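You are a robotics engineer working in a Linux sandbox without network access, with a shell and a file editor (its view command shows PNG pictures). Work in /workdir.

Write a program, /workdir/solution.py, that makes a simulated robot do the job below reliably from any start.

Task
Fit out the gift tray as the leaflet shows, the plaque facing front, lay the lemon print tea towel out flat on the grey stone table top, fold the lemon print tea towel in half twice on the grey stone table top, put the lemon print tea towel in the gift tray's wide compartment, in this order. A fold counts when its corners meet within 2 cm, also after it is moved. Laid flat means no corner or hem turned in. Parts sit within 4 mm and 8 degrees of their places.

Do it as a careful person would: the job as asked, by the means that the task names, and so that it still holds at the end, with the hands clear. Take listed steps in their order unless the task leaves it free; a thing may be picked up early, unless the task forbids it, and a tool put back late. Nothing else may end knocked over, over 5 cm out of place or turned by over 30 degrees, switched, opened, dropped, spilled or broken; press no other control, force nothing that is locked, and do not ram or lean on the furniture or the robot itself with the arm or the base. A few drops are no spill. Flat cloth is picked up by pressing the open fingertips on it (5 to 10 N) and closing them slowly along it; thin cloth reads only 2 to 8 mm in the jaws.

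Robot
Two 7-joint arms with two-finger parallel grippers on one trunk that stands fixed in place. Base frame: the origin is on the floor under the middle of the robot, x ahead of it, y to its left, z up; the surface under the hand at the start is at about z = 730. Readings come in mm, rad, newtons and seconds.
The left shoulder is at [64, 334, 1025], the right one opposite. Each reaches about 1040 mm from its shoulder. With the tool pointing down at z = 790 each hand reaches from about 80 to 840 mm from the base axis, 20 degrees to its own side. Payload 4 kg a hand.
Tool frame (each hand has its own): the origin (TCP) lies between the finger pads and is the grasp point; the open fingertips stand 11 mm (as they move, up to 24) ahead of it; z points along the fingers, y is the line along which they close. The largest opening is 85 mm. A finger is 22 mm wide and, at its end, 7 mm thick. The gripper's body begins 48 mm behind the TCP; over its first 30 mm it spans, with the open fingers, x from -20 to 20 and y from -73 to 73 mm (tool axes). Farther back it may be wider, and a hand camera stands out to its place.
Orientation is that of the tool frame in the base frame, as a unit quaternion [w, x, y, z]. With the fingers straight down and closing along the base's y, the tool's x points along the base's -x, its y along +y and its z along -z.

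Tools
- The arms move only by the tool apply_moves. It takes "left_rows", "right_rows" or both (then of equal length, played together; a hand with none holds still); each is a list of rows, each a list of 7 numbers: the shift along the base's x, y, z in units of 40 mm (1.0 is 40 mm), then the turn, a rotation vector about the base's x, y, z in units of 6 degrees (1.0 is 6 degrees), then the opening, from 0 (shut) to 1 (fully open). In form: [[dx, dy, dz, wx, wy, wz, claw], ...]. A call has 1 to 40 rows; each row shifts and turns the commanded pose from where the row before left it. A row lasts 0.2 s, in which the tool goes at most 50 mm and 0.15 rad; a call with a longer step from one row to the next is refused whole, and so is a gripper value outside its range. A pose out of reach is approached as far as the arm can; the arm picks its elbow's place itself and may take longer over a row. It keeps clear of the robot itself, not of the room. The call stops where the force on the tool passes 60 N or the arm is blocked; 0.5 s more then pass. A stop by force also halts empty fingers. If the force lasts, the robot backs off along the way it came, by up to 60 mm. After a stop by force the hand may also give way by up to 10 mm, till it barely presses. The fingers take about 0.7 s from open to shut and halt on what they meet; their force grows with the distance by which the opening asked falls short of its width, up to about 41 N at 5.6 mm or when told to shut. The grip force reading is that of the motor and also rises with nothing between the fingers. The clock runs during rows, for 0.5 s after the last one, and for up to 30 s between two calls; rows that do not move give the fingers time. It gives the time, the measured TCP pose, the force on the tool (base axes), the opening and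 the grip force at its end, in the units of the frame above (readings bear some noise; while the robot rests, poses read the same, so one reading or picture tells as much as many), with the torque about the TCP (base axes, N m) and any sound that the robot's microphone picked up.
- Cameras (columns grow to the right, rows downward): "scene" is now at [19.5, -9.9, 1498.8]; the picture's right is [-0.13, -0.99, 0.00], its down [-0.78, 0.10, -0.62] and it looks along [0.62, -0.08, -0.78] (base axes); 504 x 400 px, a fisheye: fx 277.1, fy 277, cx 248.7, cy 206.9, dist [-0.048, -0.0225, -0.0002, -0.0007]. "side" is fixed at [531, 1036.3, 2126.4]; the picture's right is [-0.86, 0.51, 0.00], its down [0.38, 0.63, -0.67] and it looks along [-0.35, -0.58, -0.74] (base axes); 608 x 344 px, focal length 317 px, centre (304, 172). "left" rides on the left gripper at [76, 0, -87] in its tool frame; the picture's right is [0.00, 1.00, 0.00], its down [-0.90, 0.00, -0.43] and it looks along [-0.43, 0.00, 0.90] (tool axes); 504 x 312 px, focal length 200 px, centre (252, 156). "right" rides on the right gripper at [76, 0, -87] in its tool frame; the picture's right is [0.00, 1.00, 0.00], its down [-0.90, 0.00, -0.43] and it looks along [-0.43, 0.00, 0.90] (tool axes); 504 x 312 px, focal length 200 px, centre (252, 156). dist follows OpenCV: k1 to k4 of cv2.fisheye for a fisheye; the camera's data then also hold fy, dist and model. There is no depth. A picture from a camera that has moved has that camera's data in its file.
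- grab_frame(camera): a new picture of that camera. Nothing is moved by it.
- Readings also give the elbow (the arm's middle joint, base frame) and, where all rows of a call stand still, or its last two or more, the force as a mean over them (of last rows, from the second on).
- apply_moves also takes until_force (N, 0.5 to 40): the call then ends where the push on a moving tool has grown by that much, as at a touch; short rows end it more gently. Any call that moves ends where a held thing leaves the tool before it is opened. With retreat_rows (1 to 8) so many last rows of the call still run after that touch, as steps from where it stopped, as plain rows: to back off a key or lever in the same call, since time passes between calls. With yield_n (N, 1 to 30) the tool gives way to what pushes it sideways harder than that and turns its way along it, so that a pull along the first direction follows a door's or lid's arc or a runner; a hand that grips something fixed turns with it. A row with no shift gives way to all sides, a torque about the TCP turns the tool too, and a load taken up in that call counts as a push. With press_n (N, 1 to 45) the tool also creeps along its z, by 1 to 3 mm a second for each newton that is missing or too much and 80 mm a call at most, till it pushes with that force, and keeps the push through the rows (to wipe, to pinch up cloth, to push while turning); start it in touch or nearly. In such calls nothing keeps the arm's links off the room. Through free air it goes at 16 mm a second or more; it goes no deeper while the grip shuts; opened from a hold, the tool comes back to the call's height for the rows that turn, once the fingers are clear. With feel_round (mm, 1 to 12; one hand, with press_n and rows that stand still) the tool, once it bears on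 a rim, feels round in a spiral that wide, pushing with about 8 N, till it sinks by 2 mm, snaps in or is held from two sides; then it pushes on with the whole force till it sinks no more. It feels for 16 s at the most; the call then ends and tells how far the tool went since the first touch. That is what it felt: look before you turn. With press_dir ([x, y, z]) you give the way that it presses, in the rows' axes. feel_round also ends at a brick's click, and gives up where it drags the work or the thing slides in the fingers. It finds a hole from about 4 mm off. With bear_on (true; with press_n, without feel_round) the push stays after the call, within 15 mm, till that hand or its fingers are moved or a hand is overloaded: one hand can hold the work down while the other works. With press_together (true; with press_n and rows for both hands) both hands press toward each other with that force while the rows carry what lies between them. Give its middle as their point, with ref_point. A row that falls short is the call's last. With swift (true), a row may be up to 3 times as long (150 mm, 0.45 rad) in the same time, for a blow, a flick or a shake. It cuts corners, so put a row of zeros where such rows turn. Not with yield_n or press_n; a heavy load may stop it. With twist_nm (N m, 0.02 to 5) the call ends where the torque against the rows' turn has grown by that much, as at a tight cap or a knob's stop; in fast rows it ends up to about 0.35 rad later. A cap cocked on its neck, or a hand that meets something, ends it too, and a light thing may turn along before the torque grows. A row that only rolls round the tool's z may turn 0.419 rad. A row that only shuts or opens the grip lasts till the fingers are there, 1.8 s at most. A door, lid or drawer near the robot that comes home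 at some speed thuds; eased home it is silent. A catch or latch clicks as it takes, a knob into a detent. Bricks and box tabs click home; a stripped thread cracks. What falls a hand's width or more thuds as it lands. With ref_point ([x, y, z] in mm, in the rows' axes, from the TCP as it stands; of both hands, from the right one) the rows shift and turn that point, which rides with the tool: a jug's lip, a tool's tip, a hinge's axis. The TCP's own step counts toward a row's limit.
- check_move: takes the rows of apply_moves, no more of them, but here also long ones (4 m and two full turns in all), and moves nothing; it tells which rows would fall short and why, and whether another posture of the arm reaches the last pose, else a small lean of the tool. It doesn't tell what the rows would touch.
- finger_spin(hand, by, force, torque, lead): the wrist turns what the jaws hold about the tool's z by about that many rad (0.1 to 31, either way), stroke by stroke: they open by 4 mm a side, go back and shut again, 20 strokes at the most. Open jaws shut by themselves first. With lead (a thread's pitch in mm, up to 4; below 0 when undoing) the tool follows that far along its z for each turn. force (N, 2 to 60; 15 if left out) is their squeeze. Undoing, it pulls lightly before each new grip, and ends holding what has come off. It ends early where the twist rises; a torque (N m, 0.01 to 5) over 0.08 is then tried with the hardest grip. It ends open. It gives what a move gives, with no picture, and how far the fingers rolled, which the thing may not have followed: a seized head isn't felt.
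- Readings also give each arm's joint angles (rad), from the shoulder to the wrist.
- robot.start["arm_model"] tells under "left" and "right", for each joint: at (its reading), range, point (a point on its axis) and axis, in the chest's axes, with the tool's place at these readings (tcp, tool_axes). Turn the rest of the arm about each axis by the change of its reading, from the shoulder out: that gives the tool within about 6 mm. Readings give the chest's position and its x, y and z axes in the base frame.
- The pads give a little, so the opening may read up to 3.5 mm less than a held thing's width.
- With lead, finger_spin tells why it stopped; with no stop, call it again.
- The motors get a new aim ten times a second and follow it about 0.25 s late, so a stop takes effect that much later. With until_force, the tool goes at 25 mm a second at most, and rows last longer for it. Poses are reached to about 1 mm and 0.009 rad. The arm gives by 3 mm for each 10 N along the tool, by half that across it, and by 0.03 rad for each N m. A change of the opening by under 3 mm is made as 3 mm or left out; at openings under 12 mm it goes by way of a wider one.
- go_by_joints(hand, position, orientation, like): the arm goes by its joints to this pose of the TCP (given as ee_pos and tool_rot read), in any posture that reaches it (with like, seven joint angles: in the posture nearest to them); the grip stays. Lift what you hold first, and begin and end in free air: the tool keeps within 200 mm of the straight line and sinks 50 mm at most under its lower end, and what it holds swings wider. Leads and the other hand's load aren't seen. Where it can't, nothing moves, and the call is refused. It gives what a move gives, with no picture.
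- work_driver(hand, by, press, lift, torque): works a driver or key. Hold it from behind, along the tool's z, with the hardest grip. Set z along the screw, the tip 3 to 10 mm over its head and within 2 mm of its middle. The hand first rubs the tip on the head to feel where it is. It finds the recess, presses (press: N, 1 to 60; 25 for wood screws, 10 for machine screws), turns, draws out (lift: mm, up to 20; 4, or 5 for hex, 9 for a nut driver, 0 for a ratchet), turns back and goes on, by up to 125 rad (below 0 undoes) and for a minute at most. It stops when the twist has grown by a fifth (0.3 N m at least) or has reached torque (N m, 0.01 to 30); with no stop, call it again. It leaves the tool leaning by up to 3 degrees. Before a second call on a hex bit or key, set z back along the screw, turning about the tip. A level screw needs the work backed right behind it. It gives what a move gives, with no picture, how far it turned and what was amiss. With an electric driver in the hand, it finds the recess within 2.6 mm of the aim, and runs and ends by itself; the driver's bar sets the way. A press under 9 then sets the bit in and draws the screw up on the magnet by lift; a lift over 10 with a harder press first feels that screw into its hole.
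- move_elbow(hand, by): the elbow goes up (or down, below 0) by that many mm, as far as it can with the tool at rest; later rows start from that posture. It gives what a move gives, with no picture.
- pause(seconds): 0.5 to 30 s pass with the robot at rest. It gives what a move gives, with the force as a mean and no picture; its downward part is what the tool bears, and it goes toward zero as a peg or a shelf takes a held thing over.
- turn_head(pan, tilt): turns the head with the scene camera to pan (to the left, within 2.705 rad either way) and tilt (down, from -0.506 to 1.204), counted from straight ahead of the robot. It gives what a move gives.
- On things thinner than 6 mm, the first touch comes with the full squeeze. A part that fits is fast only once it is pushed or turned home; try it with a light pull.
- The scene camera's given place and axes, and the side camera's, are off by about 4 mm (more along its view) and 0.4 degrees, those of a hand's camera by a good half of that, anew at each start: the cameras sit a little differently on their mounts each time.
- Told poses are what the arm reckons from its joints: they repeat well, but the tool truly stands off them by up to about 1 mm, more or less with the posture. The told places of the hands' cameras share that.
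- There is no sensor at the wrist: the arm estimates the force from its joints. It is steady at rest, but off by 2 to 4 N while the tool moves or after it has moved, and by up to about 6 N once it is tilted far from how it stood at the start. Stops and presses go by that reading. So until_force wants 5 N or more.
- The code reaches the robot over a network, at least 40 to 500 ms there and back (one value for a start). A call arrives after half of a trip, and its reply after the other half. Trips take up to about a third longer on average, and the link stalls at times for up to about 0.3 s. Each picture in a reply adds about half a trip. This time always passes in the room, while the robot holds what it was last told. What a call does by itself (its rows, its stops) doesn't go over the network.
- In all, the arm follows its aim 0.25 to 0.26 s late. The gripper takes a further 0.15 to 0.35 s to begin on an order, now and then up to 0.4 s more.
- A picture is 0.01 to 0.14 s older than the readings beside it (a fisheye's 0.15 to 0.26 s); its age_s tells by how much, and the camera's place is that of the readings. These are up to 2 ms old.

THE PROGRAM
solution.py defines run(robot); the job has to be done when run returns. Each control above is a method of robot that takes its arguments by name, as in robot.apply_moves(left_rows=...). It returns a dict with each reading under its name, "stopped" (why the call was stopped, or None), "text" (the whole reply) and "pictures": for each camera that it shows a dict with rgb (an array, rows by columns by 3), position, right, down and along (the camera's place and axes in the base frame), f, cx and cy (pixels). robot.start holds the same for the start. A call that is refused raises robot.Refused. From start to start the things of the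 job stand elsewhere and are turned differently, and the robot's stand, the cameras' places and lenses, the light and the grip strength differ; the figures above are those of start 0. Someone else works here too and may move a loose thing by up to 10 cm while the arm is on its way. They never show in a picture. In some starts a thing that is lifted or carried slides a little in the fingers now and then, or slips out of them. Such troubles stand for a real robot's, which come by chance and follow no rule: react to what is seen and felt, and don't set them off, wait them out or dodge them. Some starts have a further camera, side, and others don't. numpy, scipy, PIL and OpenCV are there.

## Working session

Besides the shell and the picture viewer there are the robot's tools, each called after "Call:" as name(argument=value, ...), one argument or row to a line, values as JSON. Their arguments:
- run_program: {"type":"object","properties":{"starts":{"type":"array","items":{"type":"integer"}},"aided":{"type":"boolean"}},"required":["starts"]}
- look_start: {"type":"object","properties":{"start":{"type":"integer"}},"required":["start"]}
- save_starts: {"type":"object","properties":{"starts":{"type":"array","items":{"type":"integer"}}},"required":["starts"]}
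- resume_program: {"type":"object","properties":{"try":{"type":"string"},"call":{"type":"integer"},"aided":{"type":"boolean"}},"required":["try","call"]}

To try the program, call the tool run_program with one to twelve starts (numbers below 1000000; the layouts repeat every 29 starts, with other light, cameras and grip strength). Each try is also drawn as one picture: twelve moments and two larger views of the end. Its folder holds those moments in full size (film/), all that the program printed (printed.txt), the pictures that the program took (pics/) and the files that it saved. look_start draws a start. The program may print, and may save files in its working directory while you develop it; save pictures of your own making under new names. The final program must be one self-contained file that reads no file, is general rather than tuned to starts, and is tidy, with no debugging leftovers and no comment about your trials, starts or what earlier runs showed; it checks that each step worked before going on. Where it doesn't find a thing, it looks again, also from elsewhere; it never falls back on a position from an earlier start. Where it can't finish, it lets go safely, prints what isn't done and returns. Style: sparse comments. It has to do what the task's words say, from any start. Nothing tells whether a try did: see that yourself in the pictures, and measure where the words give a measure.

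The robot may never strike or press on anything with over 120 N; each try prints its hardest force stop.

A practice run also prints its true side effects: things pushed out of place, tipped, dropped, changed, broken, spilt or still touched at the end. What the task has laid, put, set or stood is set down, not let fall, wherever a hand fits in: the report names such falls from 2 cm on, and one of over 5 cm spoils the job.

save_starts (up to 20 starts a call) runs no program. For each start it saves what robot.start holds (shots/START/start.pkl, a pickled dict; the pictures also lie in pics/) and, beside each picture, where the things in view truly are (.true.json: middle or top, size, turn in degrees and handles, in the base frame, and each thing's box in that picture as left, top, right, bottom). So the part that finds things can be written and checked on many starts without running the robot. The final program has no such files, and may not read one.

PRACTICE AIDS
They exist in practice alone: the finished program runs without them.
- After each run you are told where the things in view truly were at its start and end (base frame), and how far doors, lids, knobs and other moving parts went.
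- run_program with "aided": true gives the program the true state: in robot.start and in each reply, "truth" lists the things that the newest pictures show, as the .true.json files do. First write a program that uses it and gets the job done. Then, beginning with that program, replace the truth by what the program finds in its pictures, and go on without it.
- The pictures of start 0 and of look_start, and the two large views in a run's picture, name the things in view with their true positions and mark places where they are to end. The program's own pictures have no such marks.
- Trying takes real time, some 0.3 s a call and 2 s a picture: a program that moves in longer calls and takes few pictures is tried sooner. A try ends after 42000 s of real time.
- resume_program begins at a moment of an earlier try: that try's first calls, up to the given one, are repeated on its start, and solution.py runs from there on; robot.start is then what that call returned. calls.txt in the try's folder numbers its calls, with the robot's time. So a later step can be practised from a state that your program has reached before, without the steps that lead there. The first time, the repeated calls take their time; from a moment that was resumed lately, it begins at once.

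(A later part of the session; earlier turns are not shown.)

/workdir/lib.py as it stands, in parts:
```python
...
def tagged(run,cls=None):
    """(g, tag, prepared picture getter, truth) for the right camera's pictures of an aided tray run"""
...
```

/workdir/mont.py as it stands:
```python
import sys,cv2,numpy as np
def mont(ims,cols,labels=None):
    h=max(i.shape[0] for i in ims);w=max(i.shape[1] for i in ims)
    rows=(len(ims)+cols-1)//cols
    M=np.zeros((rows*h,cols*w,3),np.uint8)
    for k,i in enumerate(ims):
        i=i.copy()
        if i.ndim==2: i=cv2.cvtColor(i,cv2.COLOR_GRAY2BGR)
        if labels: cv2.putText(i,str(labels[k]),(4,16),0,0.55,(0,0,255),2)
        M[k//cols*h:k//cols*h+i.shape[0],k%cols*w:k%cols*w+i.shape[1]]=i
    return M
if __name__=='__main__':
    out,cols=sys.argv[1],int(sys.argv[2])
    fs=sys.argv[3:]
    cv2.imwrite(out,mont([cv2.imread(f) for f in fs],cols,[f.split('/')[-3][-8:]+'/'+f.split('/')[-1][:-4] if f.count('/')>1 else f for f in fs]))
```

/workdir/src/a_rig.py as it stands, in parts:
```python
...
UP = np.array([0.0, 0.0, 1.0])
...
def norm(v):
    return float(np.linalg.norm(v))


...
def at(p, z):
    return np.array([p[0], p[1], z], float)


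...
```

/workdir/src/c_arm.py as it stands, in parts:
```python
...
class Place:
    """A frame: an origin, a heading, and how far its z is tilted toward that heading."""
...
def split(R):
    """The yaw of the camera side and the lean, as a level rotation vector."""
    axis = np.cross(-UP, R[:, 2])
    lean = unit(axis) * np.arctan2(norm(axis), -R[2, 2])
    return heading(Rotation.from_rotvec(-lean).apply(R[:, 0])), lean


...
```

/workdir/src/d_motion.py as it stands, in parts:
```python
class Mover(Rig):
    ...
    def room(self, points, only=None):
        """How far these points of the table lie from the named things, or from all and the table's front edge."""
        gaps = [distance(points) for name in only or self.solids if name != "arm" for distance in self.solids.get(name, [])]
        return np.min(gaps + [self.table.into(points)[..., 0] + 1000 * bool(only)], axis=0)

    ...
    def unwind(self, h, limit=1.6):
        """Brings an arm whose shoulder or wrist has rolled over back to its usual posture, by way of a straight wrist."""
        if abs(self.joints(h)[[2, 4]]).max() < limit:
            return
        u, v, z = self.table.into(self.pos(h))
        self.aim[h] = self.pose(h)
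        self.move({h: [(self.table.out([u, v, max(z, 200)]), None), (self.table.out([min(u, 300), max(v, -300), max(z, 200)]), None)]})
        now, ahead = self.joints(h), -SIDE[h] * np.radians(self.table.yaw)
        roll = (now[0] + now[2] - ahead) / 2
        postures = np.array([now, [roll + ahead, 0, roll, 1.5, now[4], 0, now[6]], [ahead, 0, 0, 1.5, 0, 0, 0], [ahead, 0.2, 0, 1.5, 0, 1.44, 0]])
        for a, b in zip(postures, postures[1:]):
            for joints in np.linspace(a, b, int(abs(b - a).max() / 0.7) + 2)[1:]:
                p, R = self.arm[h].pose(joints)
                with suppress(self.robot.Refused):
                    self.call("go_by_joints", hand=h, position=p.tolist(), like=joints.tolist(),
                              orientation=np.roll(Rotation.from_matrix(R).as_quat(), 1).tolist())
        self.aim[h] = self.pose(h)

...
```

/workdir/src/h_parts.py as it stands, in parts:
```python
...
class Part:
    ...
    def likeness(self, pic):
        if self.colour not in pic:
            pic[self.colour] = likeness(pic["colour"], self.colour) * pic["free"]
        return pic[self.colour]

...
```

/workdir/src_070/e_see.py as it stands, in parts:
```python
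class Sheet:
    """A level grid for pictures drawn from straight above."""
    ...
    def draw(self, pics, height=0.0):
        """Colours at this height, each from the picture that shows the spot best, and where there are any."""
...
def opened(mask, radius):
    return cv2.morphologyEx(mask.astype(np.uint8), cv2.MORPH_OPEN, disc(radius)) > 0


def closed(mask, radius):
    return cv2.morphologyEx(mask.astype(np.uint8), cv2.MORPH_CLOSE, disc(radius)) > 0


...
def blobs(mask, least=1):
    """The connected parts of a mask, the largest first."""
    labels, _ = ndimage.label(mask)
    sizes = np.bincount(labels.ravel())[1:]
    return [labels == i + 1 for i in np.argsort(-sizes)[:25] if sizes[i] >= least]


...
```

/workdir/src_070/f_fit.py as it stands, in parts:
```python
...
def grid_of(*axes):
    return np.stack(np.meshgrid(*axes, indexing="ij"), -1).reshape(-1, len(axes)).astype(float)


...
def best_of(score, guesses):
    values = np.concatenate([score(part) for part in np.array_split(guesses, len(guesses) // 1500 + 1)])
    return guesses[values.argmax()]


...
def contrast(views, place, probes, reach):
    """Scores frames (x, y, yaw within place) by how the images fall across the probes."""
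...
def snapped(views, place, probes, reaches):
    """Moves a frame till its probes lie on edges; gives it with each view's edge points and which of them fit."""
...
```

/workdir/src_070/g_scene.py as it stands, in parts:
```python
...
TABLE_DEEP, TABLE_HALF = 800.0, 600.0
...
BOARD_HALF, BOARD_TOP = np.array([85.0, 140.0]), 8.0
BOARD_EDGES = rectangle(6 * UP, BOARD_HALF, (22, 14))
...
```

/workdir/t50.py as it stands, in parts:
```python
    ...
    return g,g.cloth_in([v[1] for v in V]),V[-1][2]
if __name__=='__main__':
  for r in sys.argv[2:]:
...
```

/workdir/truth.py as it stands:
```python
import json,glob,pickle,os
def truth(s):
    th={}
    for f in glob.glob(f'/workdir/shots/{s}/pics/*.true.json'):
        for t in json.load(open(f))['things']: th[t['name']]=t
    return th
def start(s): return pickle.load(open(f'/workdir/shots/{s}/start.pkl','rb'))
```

View /workdir/v/b.png

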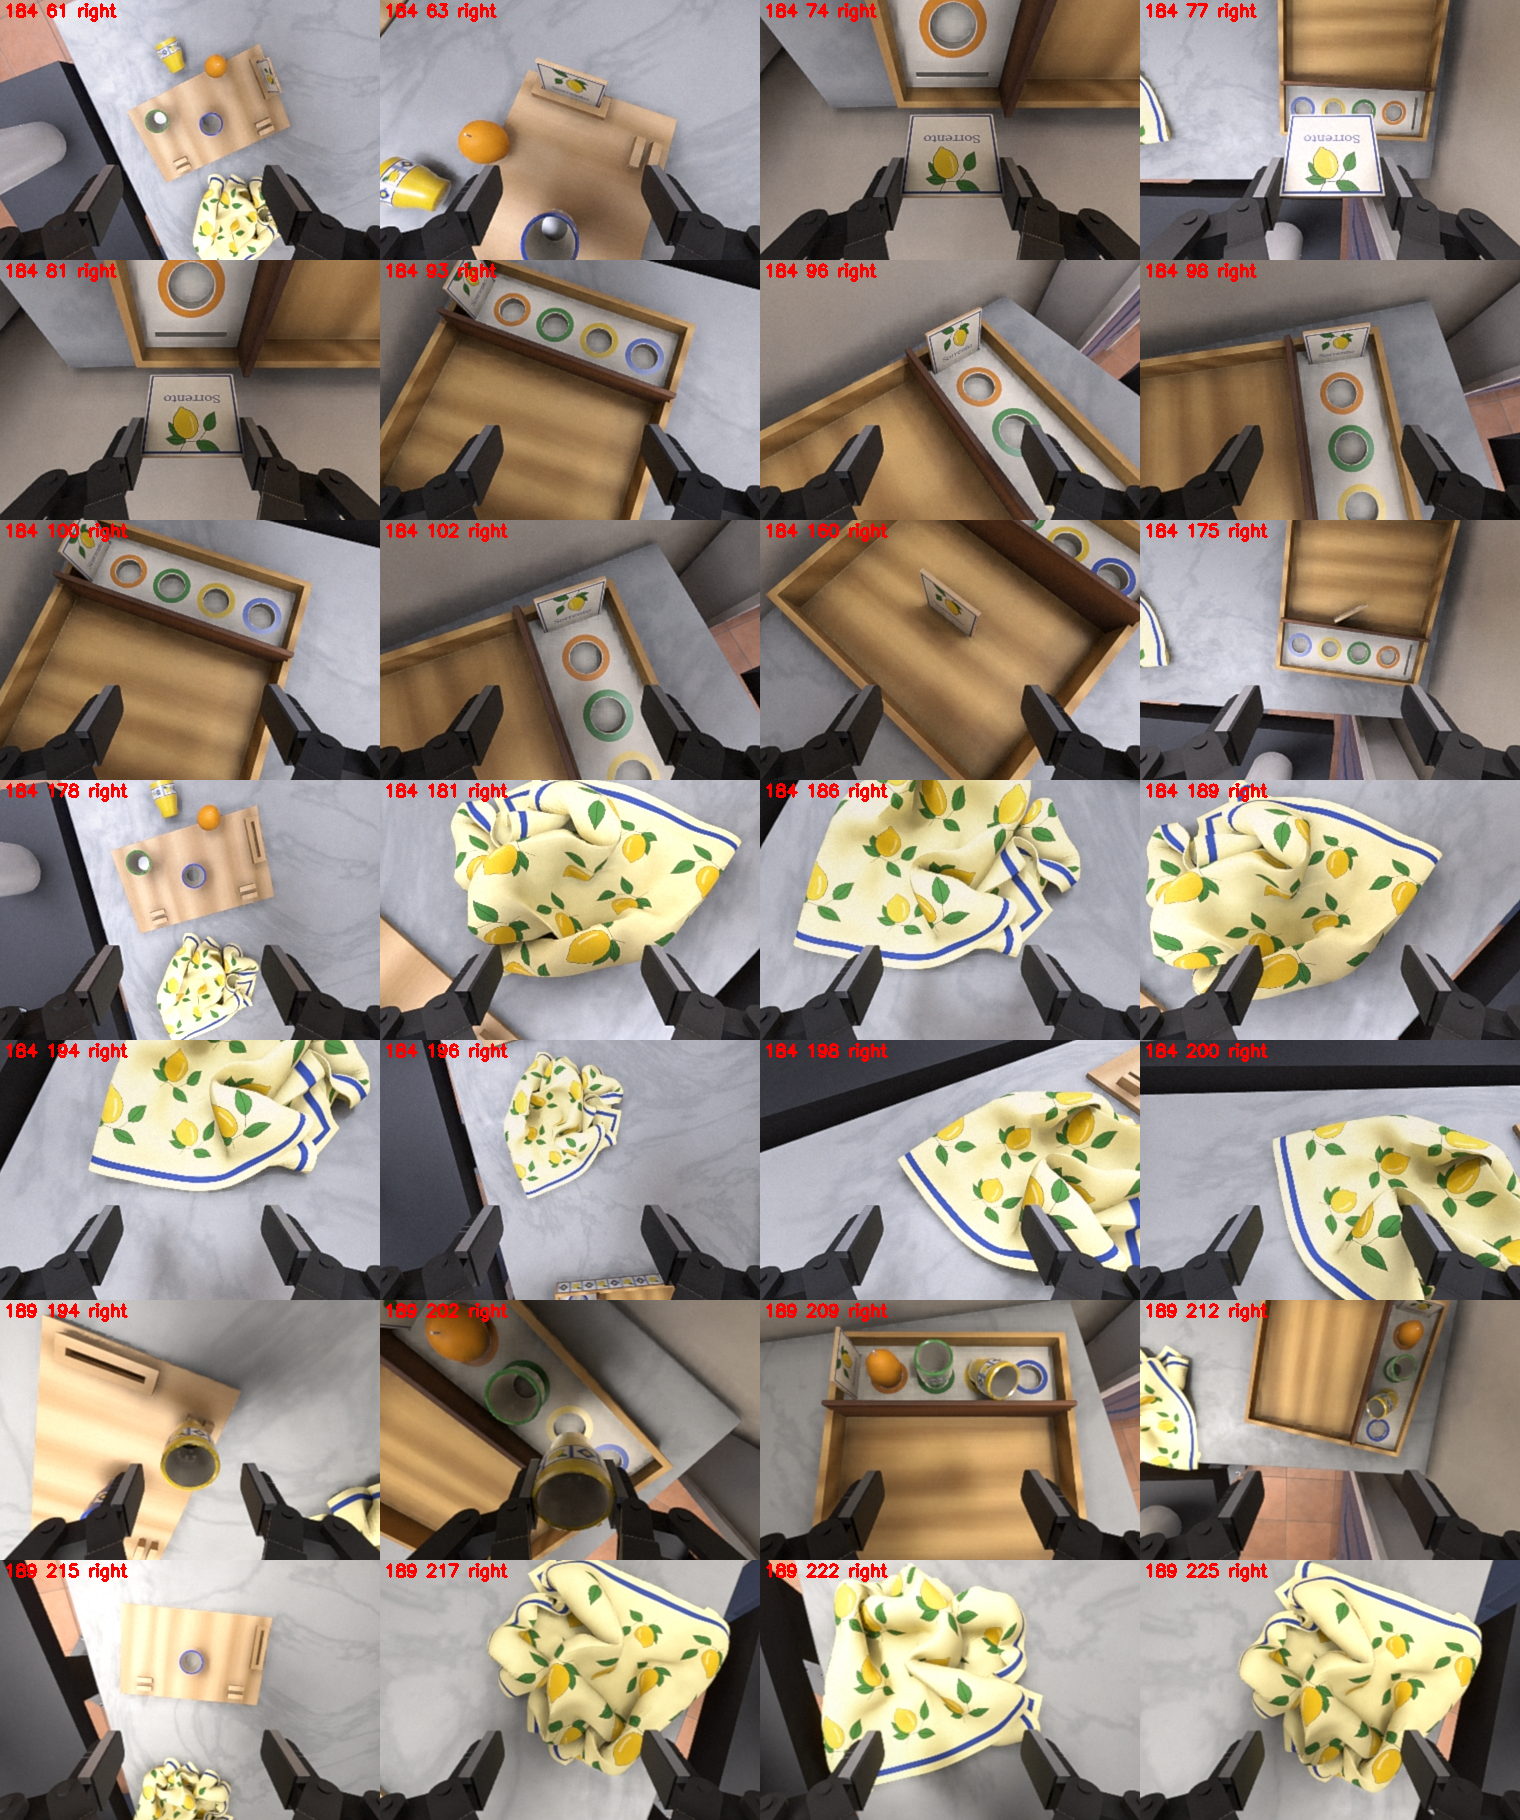

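```bash
cd /workdir && grep -H "^plaque" runs/0[5-7]*/out.txt | grep w60 | awk -F'[_/:]' '{print $2,$3,$5}' | sed 's/start//' | awk '{print $1,$2,"L" $2%29,$6,$7,$9}' | tr '\n' ';'; echo; cat > t64.py <<'E'
from lib import *
run,name,a,b=sys.argv[1],sys.argv[2],int(sys.argv[3]),int(sys.argv[4])
L=pickle.load(open(f'runs/{run}/log.pkl','rb'))
last=None
for i,e in enumerate(L[a-1:b],a):
    t=e[3]
    if not t: continue
    o=[x for x in (t.values() if isinstance(t,dict) else t) if any(n in x['name'] for n in name.split(','))]
    s=[(x['name'][:8],np.round(x.get('centre',x.get('top'))).astype(int).tolist(),round(x.get('yaw',0)),x.get('tilt')) for x in o]
    if s!=last: print(i,e[0][:5],s)
    last=s
E
python3 t64.py 074_start189 "yellow,cup board" 186 200; cat src/s_slide.py; grep -n "BOARD_HALF\|BOARD_TOP" src/g_scene.py | head -3
```

```text
070 155 L10 6.0 -30 seat;074 183 L9 5.7 -20 seat;074 184 L10 5.3 -30 seat;074 184 L10 10.1 -10 bench0;074 184 L10 10.1 -10 bench0;074 184 L10 4.0 -10 seat;


TIP = 23.0
BOARD_HANDLES = [((60, -98, BOARD_TOP + 2), 90, 56)]
TRAY_HANDLES = [((-146, 0, 18), 90, 30), ((0, 134, 18), 0, 30), ((0, -134, 18), 0, 30)]


def straight(start, goal, point):
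    yield [Place(start.origin + t * (goal.origin - start.origin), start.yaw + t * wrap(goal.yaw - start.yaw))
           for t in np.linspace(0, 1, 5)]


def trailing(start, goal, point):
    """Courses on which a thing held at a point follows like a trailer, so that it hardly twists the jaws."""
    axle = -at(point, 0) * (115 / norm(point[:2])) ** 2
    need = goal.out(axle) - start.out(axle)
    for bulge, delay in product(((0, 0, 0), (-25, 15, 0), (0, 35, 0), (-35, 45, 0)), (0, 0.5, 1)):
        yaws = start.yaw + wrap(goal.yaw - start.yaw) * np.clip(np.linspace(0, 2, 13) - delay, 0, 1)
        ways = np.array([direction(yaw + heading(point)) for yaw in (yaws[1:] + yaws[:-1]) / 2])
        lengths = ways @ np.linalg.solve(ways.T @ ways + 0.5 * np.eye(3), need)
        rest = need - lengths @ ways
        steps = lengths[:, None] * ways + unit(rest) * min(norm(rest), 15 + abs(lengths).sum() / 5) / len(ways)
        steps += np.diff(np.sin(np.linspace(0, np.pi, 13)))[:, None] * bulge
        yield [Place(p, yaw).inner(-axle) for p, yaw in zip(np.cumsum([start.out(axle), *steps], 0), yaws)]


def amiss(a, b):
    """How far two places differ; below 1 they count as the same."""
    return np.hypot(norm(a.origin - b.origin) / 28, wrap(a.yaw - b.yaw) / 13)


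class Slider(Fitter):
    """Slides the empty board out of the way and the tray within reach of both hands, and both back again."""

    def course_cost(self, name, stops, goal):
        """Small for a short course to the goal that keeps the tray off the leaflet, the wall and what lies to its left."""
        rest = amiss(stops[-1], goal) / amiss(stops[0], goal)
        cost = 6 * rest + 20 * (rest > 0.9) + sum(norm(a.origin - b.origin) for a, b in zip(stops, stops[1:])) / 200
        if name == "tray":
            corners = np.array([stop.out(grid_of((-150, 0, 150), (-138, 0, 138), (3,))) for stop in stops + [goal]])
            reach = self.table.into(corners)[..., 1].max(1)
            cost += max(reach.max() - max(reach[0], reach[-1]) - 25, 0) / 8
            for gaps in (self.room(corners, [thing]).min(1) for thing in ("room", "leaflet")):
                cost += max(min(gaps[0], gaps[-1], 15) - gaps.min(), 0) / 2
        return cost

    def slide(self, name, start, goal, handles, courses):
        """Slides a thing by a handle to the goal, or half of the way where that is easier; gives its new place."""
        options, others = [], set(self.solids) - {"room", "leaflet"}
        for (point, yaw, opening), share in product(handles, (1, 2)):
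            for stops in (course[:len(course) // share + 1] for course in courses(start, goal, point)):
                base = self.course_cost(name, stops, goal)
                for side, pitch, h in product((0, 180), range(-40, 41, 10), HANDS):
                    R = tool(yaw + side, pitch)
                    way = [(stop.out(point + 11 * abs(R[2, 0]) * UP - TIP * R[:, 2]), stop.R @ R) for stop in stops]
                    cost = base + (pitch / 30) ** 2
                    if all(cost < option[0] for option in options):
                        cost += self.cost(h, *way[0], 50, (name,), (0, 80)) + self.cost(h, *way[-1], 50, others, (0, 80))
                        options.append((cost + max(self.cost(h, *pose, 10, others) for pose in way), h, way, stops[-1]))
        cost, h, way, end = min(options, key=lambda option: option[0])
        if cost == np.inf:
            raise Trouble(f"the {name} cannot be reached")
        self.park(other(h), 30)
        self.travel(h, way[0][0] + 32 * UP, way[0][1], self.floor() + 130, opening)
        if not self.touch(h, way[0][0], 10):
            self.grip(h, 0)
        held = 3 < self.width(h) < 40
        with suppress(Slipped):
            if held:
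                self.move({h: way[1:]}, step=18, swing=3)
        self.release(h)
        self.park(h, 30)
        return end if held else start

    def shift_board(self, goal):
        for attempt in range(8):
            self.set_board(self.board_in(self.gaze(self.board.origin)) or self.board)
            if amiss(self.board, goal) < 1 + attempt / 12:
                return
            self.set_board(self.slide("board", self.board, goal, BOARD_HANDLES, straight))
        raise Trouble("the board does not slide to its place")

    def shift_tray(self, goal):
        for attempt in range(12):
            self.find_tray()
            for part in PARTS:
                self.note(part, self.seat(part))
            if amiss(self.tray, goal) < 1 + min(attempt, 5) / 8:
                return
            self.set_tray(self.slide("tray", self.tray, goal, TRAY_HANDLES, trailing))
        raise Trouble("the tray does not slide to its place")
8:BOARD_HALF, BOARD_TOP = np.array([85.0, 140.0]), 8.0
9:BOARD_EDGES = rectangle(6 * UP, BOARD_HALF, (22, 14))
113:        colour, seen = sheet.draw([pic], BOARD_TOP)Traceback (most recent call last):
  File "/workdir/t64.py", line 8, in <module>
    o=[x for x in (t.values() if isinstance(t,dict) else t) if any(n in x['name'] for n in name.split(','))]
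                   ^^^^^^^^^^^^^^^^^^^^^^^^^^^^^^^^^^^^^^^
TypeError: 'float' object is not iterable
```

```bash
cd /workdir && cat t63.py | head -20; python3 - <<'E'
import pickle
L=pickle.load(open('runs/074_start189/log.pkl','rb'))
e=L[193]; print(e[0],e[2].keys())
E
grep -h "^plaque" runs/0[3-7]*/out.txt | awk '{print $6,$7}' | sort | uniq -c;  grep -l "^plaque.*w60" runs/*/out.txt | sed 's/.*start//; s/\/.*//' | awk '{print $1%29}' | sort -n | uniq -c | tr '\n' ';'
```

```text
"""t63.py RUN_startN first last: true corners and fingertips per call, in the frame of the last pack"""
from lib import *
L=pickle.load(open(f'runs/{sys.argv[1]}/log.pkl','rb')); a,b=int(sys.argv[2]),int(sys.argv[3])
S=next((e[2]['state'] for e in L[b-1:] if 'state' in e[2]),{}); fr=Place(*(S.get(sys.argv[4] if len(sys.argv)>4 else 'pack') or ([0,0,730],0)))
for i in range(a,b+1):
    n,ar,r,_=L[i-1]; o=[o for o in r.get('truth') or [] if 'towel' in o['name']]
    if n=='apply_moves' and o:
        tips=[(lambda p,R:fr.into(p+TIP*R[:,2]))(*rpose(r,h)) for h in HANDS]
        print(i,''.join(k[0]+str(len(v)) if 'rows' in k else k[0].upper() for k,v in ar.items()),L1(fr.into(o[0]['own_corners'])),L1(tips),r['left_gripper_width'],r['right_gripper_width'])
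grab_frame dict_keys(['stopped', 'text', 'taken', 'truth', 'tag'])
     22 w4 bench0
     65 w4 seat
      2 w60 bench0
      5 w60 seat
      2 9;      5 10;
```

```bash
cd /workdir && sed -i "s/t=e\[3\]/t=e[2].get('truth')/" t64.py && python3 t64.py 074_start189 "yellow,cup board" 184 200; python3 t64.py 074_start184 "plaque,gift tray" 68 93 | cut -c1-150;  for f in runs/07[23]_start*/out.txt; do n=${f#*start}; n=${n%/*}; if [ $((n%29)) = 10 -o $((n%29)) = 9 ]; then echo $f; fi; done; for f in $(grep -l "^plaque.*w60" runs/*/out.txt); do echo $f; grep -A6 "^plaque.*w60" $f | head -8 | cut -c1-90| tr '\n' ';'; echo; done
```

```text
184 apply [('yellow g', [345, 147, 749], 163, 78), ('cup boar', [436, -23, 740], -111, 0)]
186 apply [('yellow g', [346, 147, 749], 162, 79), ('cup boar', [436, -23, 740], -111, 0)]
187 apply [('yellow g', [346, 147, 773], 162, 79), ('cup boar', [436, -23, 740], -111, 0)]
188 apply [('yellow g', [499, -106, 798], 92, 1), ('cup boar', [436, -23, 740], -111, 0)]
189 apply [('yellow g', [500, -106, 776], 92, 1), ('cup boar', [436, -23, 740], -111, 0)]
190 apply [('yellow g', [500, -105, 776], 92, 0), ('cup boar', [436, -23, 740], -111, 0)]
192 apply [('yellow g', [500, -105, 776], 92, 0)]
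193 apply [('yellow g', [500, -105, 776], 92, 0), ('cup boar', [436, -23, 740], -111, 0)]
199 apply [('yellow g', [499, -105, 776], 92, 0), ('cup boar', [436, -23, 740], -111, 0)]
200 apply [('yellow g', [500, -105, 801], 92, 0), ('cup boar', [436, -23, 740], -111, 0)]
68 apply [('wooden g', [458, -478, 748], 179, 0), ('gift pla', [510, 314, 768], -83, 0), ('gift tra', [504, -478, 736], 179, None)]
70 apply [('wooden g', [458, -478, 748], 179, 0), ('gift pla', [510, 314, 792], -83, 0), ('gift tra', [504, -478, 736], 179, None)]
71 apply [('wooden g', [458, -478, 748], 179, 0), ('gift pla', [434, -482, 853], -160, 0), ('gift tra', [504, -478, 736], 179, None)]
72 apply [('wooden g', [458, -478, 748], 179, 0), ('gift pla', [355, -591, 853], 179, 0), ('gift tra', [504, -478, 736], 179, None)]
73 apply [('wooden g', [458, -478, 748], 179, 0), ('gift pla', [355, -592, 824], 179, 0), ('gift tra', [504, -478, 736], 179, None)]
75 apply [('wooden g', [458, -478, 748], 179, 0), ('gift pla', [358, -464, 973], 110, 38), ('gift tra', [504, -478, 736], 179, None)]
76 apply [('wooden g', [458, -478, 748], 179, 0), ('gift pla', [360, -430, 1006], 92, 42), ('gift tra', [504, -478, 736], 179, None)]
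78 apply [('wooden g', [458, -478, 748], 179, 0), ('gift pla', [356, -521, 918], 144, 24), ('gift tra', [504, -478, 736], 179, None)]
79 apply [('wooden g', [458, -478, 748], 179, 0), ('gift pla', [356, -592, 854], 180, 0), ('gift tra', [504, -478, 736], 179, None)]
80 apply [('wooden g', [458, -478, 748], 179, 0), ('gift pla', [356, -593, 824], 180, 0), ('gift tra', [504, -478, 736], 179, None)]
82 apply [('wooden g', [458, -478, 748], 179, 0), ('gift pla', [356, -593, 812], 180, 0), ('gift tra', [504, -478, 736], 179, None)]
83 apply [('wooden g', [458, -478, 748], 179, 0), ('gift pla', [355, -592, 811], 179, 1), ('gift tra', [504, -478, 736], 179, None)]
84 apply [('wooden g', [458, -478, 748], 179, 0), ('gift pla', [355, -592, 813], 179, 0), ('gift tra', [504, -478, 736], 179, None)]
85 apply [('wooden g', [458, -478, 748], 179, 0), ('gift pla', [353, -593, 778], 180, 0), ('gift tra', [504, -478, 736], 179, None)]
86 apply [('wooden g', [455, -476, 748], 178, 0), ('gift pla', [349, -591, 768], 178, 5), ('gift tra', [501, -478, 736], 178, None)]
87 apply [('wooden g', [456, -476, 748], 178, 0), ('gift pla', [350, -592, 768], 178, 8), ('gift tra', [502, -478, 736], 178, None)]
91 apply [('wooden g', [456, -476, 748], 178, 0), ('gift pla', [350, -592, 768], 178, 8), ('gift tra', [502, -478, 736], 178, None), ('gift tra', [878
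runs/015_start39/out.txt
plaque r cost 6.1 30 w60 seat c57;    see [-0.3, -0.9, 0.0];    down True 0.2 [];    seated True [-0.0, -0.2, 0.0] 0;candle r cost 0.3 -20 w39 seat c76;    see [-0.1, -1.2, 1.0];    down True -0.0 [];
runs/023_start96/out.txt
plaque r cost 5.5 -20 w60 seat c58;    see [0.6, -0.9, 0.0];  ! 80 ['stopped in row 5 (right hand): it sank and bears again, or is held from two sides;    down False 6.2 ['press_n', 'feel_round'];    seated True [0.8, -1.0, 0.0] 1;candle r cost 0.0 10 w39 seat c93;    see [0.4, 0.2, 1.0];
runs/023_start97/out.txt
plaque r cost 5.8 -30 w60 seat c61;    see [0.8, -0.2, 0.0];    down True -0.6 [];    seated True [2.0, -0.2, 0.0] 0;candle r cost 0.2 20 w39 seat c91;    see [-0.1, 0.3, 1.0];    down True -0.0 [];
runs/034_start126/out.txt
plaque r cost 6.4 -30 w60 seat c62;    see [-0.3, 0.0, 0.0];  ! 84 ['stopped in row 5 (right hand): it sank and bears again, or is held from two sides;    down True -2.0 ['press_n', 'feel_round'];    seated True [1.0, -0.2, 0.0] 1;candle r cost 0.2 20 w39 seat c95;    see [-0.2, 1.5, 1.0];
runs/070_start155/out.txt
plaque r cost 6.0 -30 w60 seat c59;    see [-0.5, 0.3, 0.0];    down True -0.5 [];    seated True [-0.0, -0.2, 0.0] 0;candle r cost 0.2 20 w39 seat c91;    see [0.2, 0.3, 1.0];    down True -0.6 [];
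runs/074_start183/out.txt
plaque r cost 5.7 -20 w60 seat c60;    see [-0.7, -1.3, 0.0];    down True 0.2 [];    seated True [1.1, -0.0, 0.0] 1;candle r cost 0.0 10 w39 seat c102;    see [0.9, 0.3, 1.0];    down True 0.7 [];
runs/074_start184/out.txt
plaque r cost 5.3 -30 w60 seat c61;    see [-0.3, -0.6, 0.0];  ! 86 ['stopped in row 5 (right hand): it sank and bears again, or is held from two sides;    down True -3.2 ['press_n', 'feel_round'];    unconfirmed 0.76 [-1.8, -6.3, 0.0] true [-2.8, 0.1, 0.0] tilt8/0;    seated False [1.9, 3.6, 0.0] 8;    TROUBLE plaque does not sit right c93 [273.0, -380.0, 132.0] 84.7;--;
```

```bash
cd /workdir && python3 - <<'E'
from lib import *
L=pickle.load(open('runs/074_start189/log.pkl','rb'))
last=None
for i,e in enumerate(L[:200],1):
    s=e[2].get('state'); t=[o for o in e[2].get('truth') or [] if 'cup board' in o['name']]
    m=(np.round(s['board'][0]).tolist(),round(s['board'][1])) if s and s.get('board') else None
    n=(np.round(t[0]['centre']).tolist(),round(t[0]['yaw'])) if t else None
    if m: print(i,m,n)
    elif n and n!=last: print(i,'true',n)
    last=n or last
E
sed -n 95,219p src/g_scene.py
```

```text
9 true ([436.0, -22.0, 740.0], -111)
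31 true ([436.0, -23.0, 740.0], -111)
        for yaw in range(0, 360, 2):
            shifts = Place([0, 0, 0], yaw).out([at(ring, 0) for ring in RINGS.values()]) / sheet.step
            total = sum(np.roll(m, -np.round(shift[:2]).astype(int), (0, 1)) for m, shift in zip(maps, shifts))
            best = max(best, (total.max(), total.argmax(), yaw))
        return self.tray_near(pic, Place(sheet.point(np.unravel_index(best[1], seen.shape)), best[2]))

    def tray_near(self, pic, place):
        return snapped([(pic, pic["colour"].min(-1))], place, TRAY_EDGES, (7, 5, 4))

    def tray_by_rim(self, pic):
        """Looks for the wooden rim near the tray's last place; this works with the rings covered too."""
        views = [(pic, likeness(pic["colour"], "wood"))]
        guesses = grid_of(np.arange(-126, 127, 7), np.arange(-126, 127, 7), np.arange(-30, 31, 3))
        guess = best_of(contrast(views, self.tray, TRAY_RIM[1::3], 6), guesses)
        return snapped(views, self.tray.inner(at(guess, 0), guess[2]), TRAY_RIM, (10, 8))

    def board_in(self, pic):
        sheet = Sheet(self.table, (5, 15 - TABLE_HALF), (TABLE_DEEP - 10, TABLE_HALF - 20), 3)
        colour, seen = sheet.draw([pic], BOARD_TOP)
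        seen &= self.room(sheet.points + UP, ("tray", "leaflet")) > 60
        for saturation in (0.25, 0.15):
            for blob in blobs(closed(opened((likeness(colour, "wood", saturation) > 0.5) & seen, 2), 4), 2000)[:1]:
                views, middle = [(pic, likeness(pic["colour"], "wood", saturation))], Place(sheet.points[blob].mean(0), self.table.yaw)
                guesses = grid_of(np.arange(-42, 43, 7), np.arange(-42, 43, 7), np.arange(-180, 0, 4))
                guess = best_of(contrast(views, middle, BOARD_EDGES[::2], 9), guesses)
                place, _, fits = snapped(views, Place(middle.out(at(guess, 0)), middle.yaw + guess[2]), BOARD_EDGES, (14, 8))
                if fits.mean() > 0.4:
                    return place
        return None

    def set_tray(self, place):
        self.tray = place
        blocks = [((-150, -138), (150, 138), TRAY_FLOOR), ((58, -138), (150, 138), INSERT_TOP),
                  ((-150, -138), (-142, 138), TRAY_TOP), ((142, -138), (150, 138), TRAY_TOP),
                  ((-150, -138), (150, -130), TRAY_TOP), ((-150, 130), (150, 138), TRAY_TOP)]
        self.solids["tray"] = [box(place, (*low, -50), (*high, top)) for low, high, top in blocks]

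    def follow_tray(self, pic):
        """Tells whether the tray shows about where it was."""
        place, _, fits = self.tray_near(pic, self.tray)
        if fits.mean() > 0.3:
            self.set_tray(place)
        return fits.mean() > 0.3

    def set_board(self, place):
        self.board = place
        blocks = [(-BOARD_HALF, BOARD_HALF, BOARD_TOP), ((46, -112), (74, -84), 20), ((46, 84), (74, 112), 20),
                  ((-66, 108), (10, 136), 20)]
        self.solids["board"] = [box(place, (*low, -50), (*high, top)) for low, high, top in blocks]

    def overview(self, v, u=220, yaw=0, h="right"):
        yaws = self.table.yaw + yaw + np.array([0, -15, 15, -30, 30, -45, 45, -60, 60])
        return self.look(h, self.table.out([u, v, 0]), 400, yaws, 12)

    def find_tray(self):
        first = -380 if self.tray is None else max(self.table.into(self.tray.origin)[1], -380)
        for v, u in ((first, 190), (-300, 300), (0, 220), (380, 220)):
            pic = self.overview(v, u)
            place, _, rings = self.tray_in(pic)
            rim = snapped([(pic, likeness(pic["colour"], "wood"))], place, TRAY_RIM, (8,))[2]
            if rings.mean() > 0.3 and rings.mean() + rim.mean() > 0.8:
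                self.set_tray(place)
                return pic
            if self.tray:
                place, _, rim = self.tray_by_rim(pic)
                if rim.mean() > 0.38:
                    self.set_tray(place)
                    self.follow_tray(pic)
                    return pic
        raise Trouble("the tray is not to be seen")

    def find_board(self):
        for v, u, yaw in ((385, 190, 85), (300, 280, 60), (0, 220, 0), (-380, 220, 0)):
            pic = self.overview(v, u, yaw)
            place = self.board_in(pic) or self.board
            if place:
                self.set_board(place)
                return pic
        raise Trouble("the board with the parts is not to be seen")

    def survey(self):
        """Gives a picture of the board."""
        self.wake()
        self.park("left", 55)
        scenes = []
        for pan in (-20, 0, -45):
            scenes.append(self.gaze(at(560 * direction(pan), LEVEL)))
            table = self.table_in(scenes)
            if table:
                break
        else:
            raise Trouble("the table is not to be seen")
        self.set_table(table)
        pics = [self.find_tray()]
        scenes.append(self.gaze(table.out([400, -150, 0])))
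        pics.append(self.find_board())
        scenes.append(self.frame("scene"))
        self.set_table(snapped([(pic, stone(pic["colour"])) for pic in pics], table, TABLE_EDGES, (30, 12, 8))[0])
        self.leaflet = self.leaflet_in(scenes)[0]
        self.solids["leaflet"] = [easel(self.leaflet, (-215, -104, -50), (215, 96, 270), 26)]
        self.calibrate(pics[0])
        pic = remounted(pics[1], self.mount)
        self.set_board(self.board_in(pic) or self.board)
        return pic

    def calibrate(self, overview):
        """Learns how the right camera sits on its mount by looking at the rings with the hand turned several ways."""
        p, pics = self.tray.out([45, 0, 125]), [overview]
        yaws = sorted(self.tray.yaw + np.arange(0, 360, 90), key=lambda yaw: wrap(yaw - self.arm["right"].azimuth(p)))
        for yaw in yaws:
            if self.cost("right", p, tool(yaw), JAW) < 2.5:
                self.travel("right", p, tool(yaw))
                pics.append(self.frame("right"))
        marks, rings = [], TRAY_EDGES[:, :3] + RING_RADIUS * TRAY_EDGES[:, 3:]
        for pic in pics:
            _, points, fits = self.tray_in(pic)
            marks.append((pic, project(pic, points[fits]), rings[fits[0]]))

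        def misses(x):
            tray = self.tray.inner(at(x[6:8], 0), x[8])
            spots = [on_level(remounted(pic, x[:6]), uv, self.floor() + INSERT_TOP) - tray.out(ring) for pic, uv, ring in marks]
            return np.r_[np.linalg.norm(np.vstack(spots), axis=1) - RING_RADIUS - x[9], x[:3] / 3, x[3:6] * 3, x[9] * 3]
        x = least_squares(misses, np.zeros(10), loss="soft_l1").x
        self.mount = x[:6]
        self.set_tray(self.tray.inner(at(x[6:8], 0), x[8]))
```

```bash
cd /workdir; cat lib.py | cut -c1-200 | head -70; python3 - <<'E'
from lib import *
L=pickle.load(open('runs/074_start189/log.pkl','rb'))
for i,e in enumerate(L[:200],1):
    if 'tag' in e[2]: print(i,str(e[2]['tag'])[:100],end=' | ')
E
```

```text
import glob,json,pickle,os,sys
exec(''.join(open(f).read() for f in sorted(glob.glob('/workdir/src/[a-y]_*.py'))))
from mont import mont
from truth import truth,start
def loadpic(f):
    p=json.load(open(f[:-4]+'.json'))
    p={k:(np.array(v,float) if isinstance(v,list) else v) for k,v in p.items()}
    p['rgb']=cv2.imread(f)[...,::-1].copy()
    return p
def lastrun(k=-1): return sorted(glob.glob('/workdir/runs/*'),key=lambda f:int(os.path.basename(f).split('_')[0]))[k]
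def ortho(pic,c,half,res,z):
    a=np.arange(-half,half,res)
    X,Y=np.meshgrid(c[0]-a,c[1]-a,indexing='ij')
    uv=project(pic,np.stack([X,Y,X*0+z],-1)).astype(np.float32)
    return cv2.remap(pic['rgb'],uv[...,0],uv[...,1],cv2.INTER_CUBIC)[...,::-1].copy()
def tbl(s):
    T=truth(s%29)['grey stone table top']; y=T['yaw']-90; return Place(at(T['top'],730)-400*direction(y),y)
def rpose(r,h):
    w,x,y,z=r[h+'_tool_rot']; return np.array(r[h+'_ee_pos']),Rotation.from_quat([x,y,z,w]).as_matrix()
class Still:
    def __init__(s,st): s.start=st
def replay(run,cls,s=None):
    """yields (g, camera, prepared picture, log entry) for each grab_frame of a run"""
    s=int(run.split('start')[1]) if s is None else s; g=cls(Still(start(s%29))); L=pickle.load(open(f'/workdir/runs/{run}/log.pkl','rb'))
    fs=[f for f in sorted(glob.glob(f'/workdir/runs/{run}/pics/*.png')) if not os.path.basename(f).startswith('000')]; k=0; out=[]
    for e in L:
        g.now.update(e[2])
        if e[0]=='grab_frame':
            if k<len(fs): out.append((e[1]['camera'],fs[k],dict(g.now),e))
            k+=1
    return g,out
def prep(g,o): g.now=o[2]; return g.prepared(o[0],loadpic(o[1]))
def err(a,b): return np.r_[b.into(a.origin)[:2],wrap(a.yaw-b.yaw)].round(1).tolist() if a is not None else None
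def plc(o): return Place(at(o['centre'],730),o['yaw'])
NAMES={'divider':'tray divider','plaque':'gift plaque','candle':'citrus candle','green cup':'green gift cup','yellow cup':'yellow gift cup','blue cup':'blue gift cup'}
def tagged(run,cls=None):
    """(g, tag, prepared picture getter, truth) for the right camera's pictures of an aided tray run"""
    s=int(run.split('start')[1]); g,F=replay(run,cls or Finder); g.set_table(tbl(s)); L=pickle.load(open(f'/workdir/runs/{run}/log.pkl','rb'))
    g.mount=next((e[2]['mount'] for e in L if 'mount' in e[2]),np.zeros(6)); T=dict(truth(s%29))
    for o in F:
        T.update({t['name']:t for t in o[3][2].get('truth',[])})
        if o[0]!='right': continue
        g.set_tray(plc(T['wooden gift tray'])); g.set_board(plc(T['cup board']))
        if 'right' not in g.grey: prep(g,o)
        yield g,o[3][2].get('tag',('',)),(lambda o=o:remounted(prep(g,o),g.mount)),dict(T)
L1=lambda v,n=0:str(np.round(np.nan_to_num(v,posinf=99),n).astype(int if n==0 else float).tolist()).replace(' ','')
def towel_view(run,call):
    """(g, prepared picture, true corners) of a grab in the towel part of an aided run"""
    s=int(run.split('start')[1].split('_')[0]); Lg=pickle.load(open(f'/workdir/runs/{run}/log.pkl','rb'))
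    fs=[f for f in sorted(glob.glob(f'/workdir/runs/{run}/pics/*.png')) if not os.path.basename(f).startswith('000')]
    idx=[i+1 for i,e in enumerate(Lg) if e[0]=='grab_frame']; fs=fs[-len(idx):]; g=Packer(Still(start(s%29)))
    for e in Lg[:call]: g.now.update(e[2])
    e=Lg[call-1]; S=e[2]['state']; g.set_table(Place(*S['table'])); g.set_tray(Place(*S['tray'])); g.set_board(Place(*S['board'])); g.leaflet=Place(*S['leaflet'])
    g.solids["leaflet"]=[easel(g.leaflet,(-215,-104,-50),(215,96,270),26)]; g.mount=np.array(S['mount'],float); g.grey={k:np.array(v) for k,v in S['grey'].items()}; g.pack=S.get('pack') and Place(*S['
    t=[o for o in e[2].get('truth') or [] if 'towel' in o['name']]
    return g,g.prepared(e[1]['camera'],loadpic(fs[idx.index(call)])),np.array(t[0]['own_corners']) if t else None
26 ('near', 'divider', (array([414.53523653, -77.75833421, 761.        ]), array([[-0.35453819,  0.9350 | 44 ('after', 'divider') | 49 ('near', 'plaque', (array([559.20032839, -38.92508559, 768.        ]), array([[-0.93504154, -0.35453 | 67 ('after', 'plaque') | 77 ('peer', 'candle', (array([367.32754517,   3.12025833, 763.        ]), array([[1., 0., 0.],
       [ | 80 ('near', 'candle', (array([366.07090508,   3.67356067, 763.        ]), array([[ 0.79400344,  0.60791 | 97 ('after', 'candle') | 103 ('near', 'green cup', (array([452.97814997, 111.01611716, 749.3       ]), array([[ 1.06037269e-01, - | 124 ('peer', 'green cup', (array([496.09171154,  89.31653987, 749.3       ]), array([[ 0.17808302,  0.35 | 126 ('near', 'green cup', (array([495.84367022,  89.09105279, 749.3       ]), array([[ 0.17842947,  0.35 | 142 ('peer', 'green cup', (array([510.99452757,  85.95635624, 749.3       ]), array([[ 0.18184927,  0.30 | 144 ('near', 'green cup', (array([511.17628657,  86.34296566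, 749.3       ]), array([[ 0.18223447,  0.29 | 157 ('near', 'green cup', (array([ 392.3340688 , -694.43830728,  762.        ]), array([[1., 0., 0.],
   | 174 ('after', 'green cup') | 180 ('near', 'yellow cup', (array([344.26874375, 146.456543  , 749.3       ]), array([[ 5.58713956e-02,  | 194 ('near', 'yellow cup', (array([ 491.99992084, -105.28101913,  764.        ]), array([[1., 0., 0.],
  | 
```

```bash
cd /workdir && python3 - <<'E'
from lib import *
import re
ims=[]
for run,calls in (('074_start189',(13,177)),):
    L=pickle.load(open(f'runs/{run}/log.pkl','rb'))
    fs=[f for f in sorted(glob.glob(f'runs/{run}/pics/*.png')) if not os.path.basename(f).startswith('000')]
    idx=[i+1 for i,e in enumerate(L) if e[0]=='grab_frame']
    ims+=[cv2.imread(f) for f,c in zip(fs,idx) if 'right' in f and any(abs(c-k)<=2 for k in calls)]
cv2.imwrite('v/b.png',mont(ims,3))
E
sed -n 1,139p src/e_see.py | grep -n "def \|^class" ; sed -n '/def view_pose/,/def gaze/p' src/e_see.py; sed -n '/^def snapped/,/^def /p' src/f_fit.py
```

```text
3:class Sheet:
6:    def __init__(self, place, low, high, step):
11:    def index(self, p):
14:    def point(self, index):
18:    def sample(self, image, p):
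23:    def glare(self, colour):
26:    def draw(self, pics, height=0.0):
43:def pixels(pic):
48:def free_of(pic, points, radii):
61:def grey_of(rgb):
74:def tints(colour, blur=0.0):
81:def disc(radius):
86:def opened(mask, radius):
90:def closed(mask, radius):
94:def near(mask, pixels_off):
98:def blobs(mask, least=1):
105:class Seer(Mover):
108:    def __init__(self, robot):
112:    def prepared(self, camera, pic):
138:    def frame(self, camera):
def snapped(views, place, probes, reaches):
    """Moves a frame till its probes lie on edges; gives it with each view's edge points and which of them fit."""
    for reach in reaches:
        points, normals = place.out(probes[:, :3]), probes[:, 3:] @ place.R.T
        offsets, clear = map(np.array, zip(*(falls(pic, image, points, normals, reach) for pic, image in views)))
        slope = np.c_[normals[:, :2], np.radians(np.cross(points - place.origin, normals)[:, 2])]
        shift = np.zeros(3)
        for scale in (1, 0.5, 0.25, 0.15, 0.15):
            weight = clear / (1 + ((offsets - slope @ shift) / (scale * reach)) ** 2) ** 2
            shift = np.linalg.solve(slope.T * weight.sum(0) @ slope + 0.3 * np.eye(3), slope.T @ (weight * offsets).sum(0))
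        place = Place(place.origin + at(shift, 0), place.yaw + shift[2])
    return place, points + offsets[..., None] * normals, clear & (abs(offsets - slope @ shift) < 0.25 * reach)
```

View /workdir/v/b.png

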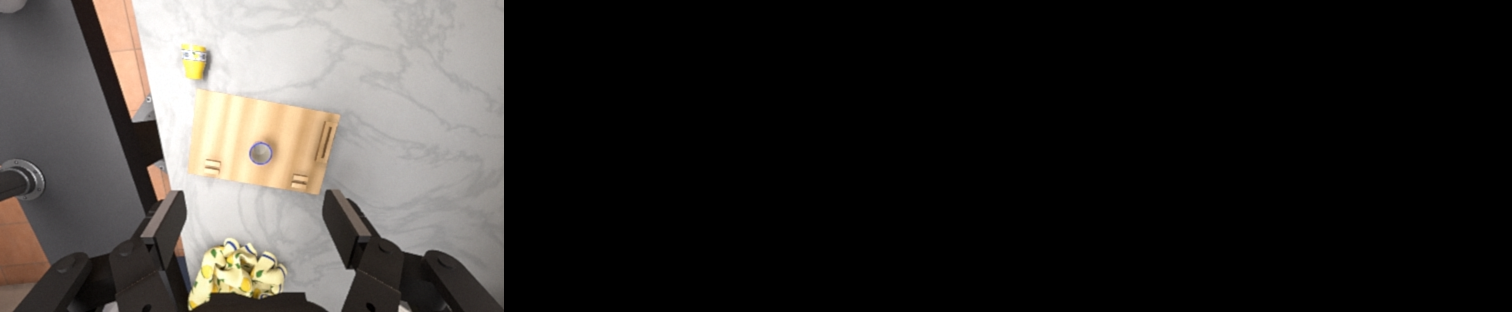

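```bash
cd /workdir && cat > t65.py <<'E'
from lib import *
from multiprocessing import Pool
def cands(g,pic):
    sheet = Sheet(g.table, (5, 15 - TABLE_HALF), (TABLE_DEEP - 10, TABLE_HALF - 20), 3)
    colour, seen = sheet.draw([pic], BOARD_TOP)
    seen &= g.room(sheet.points + UP, ("tray",)) > 60
    out=[]
    for saturation in (0.25, 0.15):
        for blob in blobs(closed(opened((likeness(colour, "wood", saturation) > 0.5) & seen, 2), 4), 2000)[:1]:
            views, middle = [(pic, likeness(pic["colour"], "wood", saturation))], Place(sheet.points[blob].mean(0), g.table.yaw)
            guesses = grid_of(np.arange(-42, 43, 7), np.arange(-42, 43, 7), np.arange(-180, 0, 4))
            guess = best_of(contrast(views, middle, BOARD_EDGES[::2], 9), guesses)
            place, _, fits = snapped(views, Place(middle.out(at(guess, 0)), middle.yaw + guess[2]), BOARD_EDGES, (14, 8))
            out.append((saturation,round(fits.mean(),2),round(norm(place.origin-g.board.origin))))
    return out
def one(run):
    res=[]; prev=None
    try:
      for g,tag,get,T in tagged(run):
        if prev=='after' and tag[0]=='' and len(res)<5:
            pic=get()
            if pic['position'][2]>1050: res.append(cands(g,pic))
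        prev=tag[0]
        if len(res)>=5: break
    except Exception as e: res.append(repr(e)[:50])
    return run,res
if __name__=='__main__':
    runs=[os.path.basename(r) for r in sorted(glob.glob('runs/07[234]_*'))]
    for run,res in Pool(2).imap(one,runs):
        bad=[r for r in res if isinstance(r,str) or not r or any(c[2]>8 for c in r)]
        print(run[-3:],len(res),bad[:3] or min(c[1] for r in res for c in r),end='; ')
E
timeout 550 python3 t65.py
```

```text
157 5 0.65; 158 5 0.64; 159 5 0.86; 160 5 0.85; 161 5 0.88; 162 5 0.86; 163 5 0.65; 164 5 0.89; 165 5 0.74; 166 5 0.82; 167 5 0.72; 168 5 0.61; 169 5 0.79; 170 5 0.76; 171 5 0.83; 172 5 0.78; 173 5 0.69; 174 5 0.75; 175 5 0.65; 176 5 0.71; 177 5 0.88; 178 5 0.9; 179 5 0.83; 180 5 0.74; 181 5 0.86; 182 5 0.83; 183 5 0.53; 184 1 0.76; 185 5 [[(0.25, np.float64(0.4), 87), (0.15, np.float64(0.39), 56)]]; 186 5 0.75; 187 5 0.67; 188 5 0.86; 189 5 [[(0.25, np.float64(0.68), 1), (0.15, np.float64(0.62), 11)], [(0.25, np.float64(0.49), 57), (0.15, np.float64(0.68), 0)], [(0.25, np.float64(0.51), 88), (0.15, np.float64(0.46), 88)]]; 190 5 0.85; 191 5 0.74; 192 5 0.72; 
```

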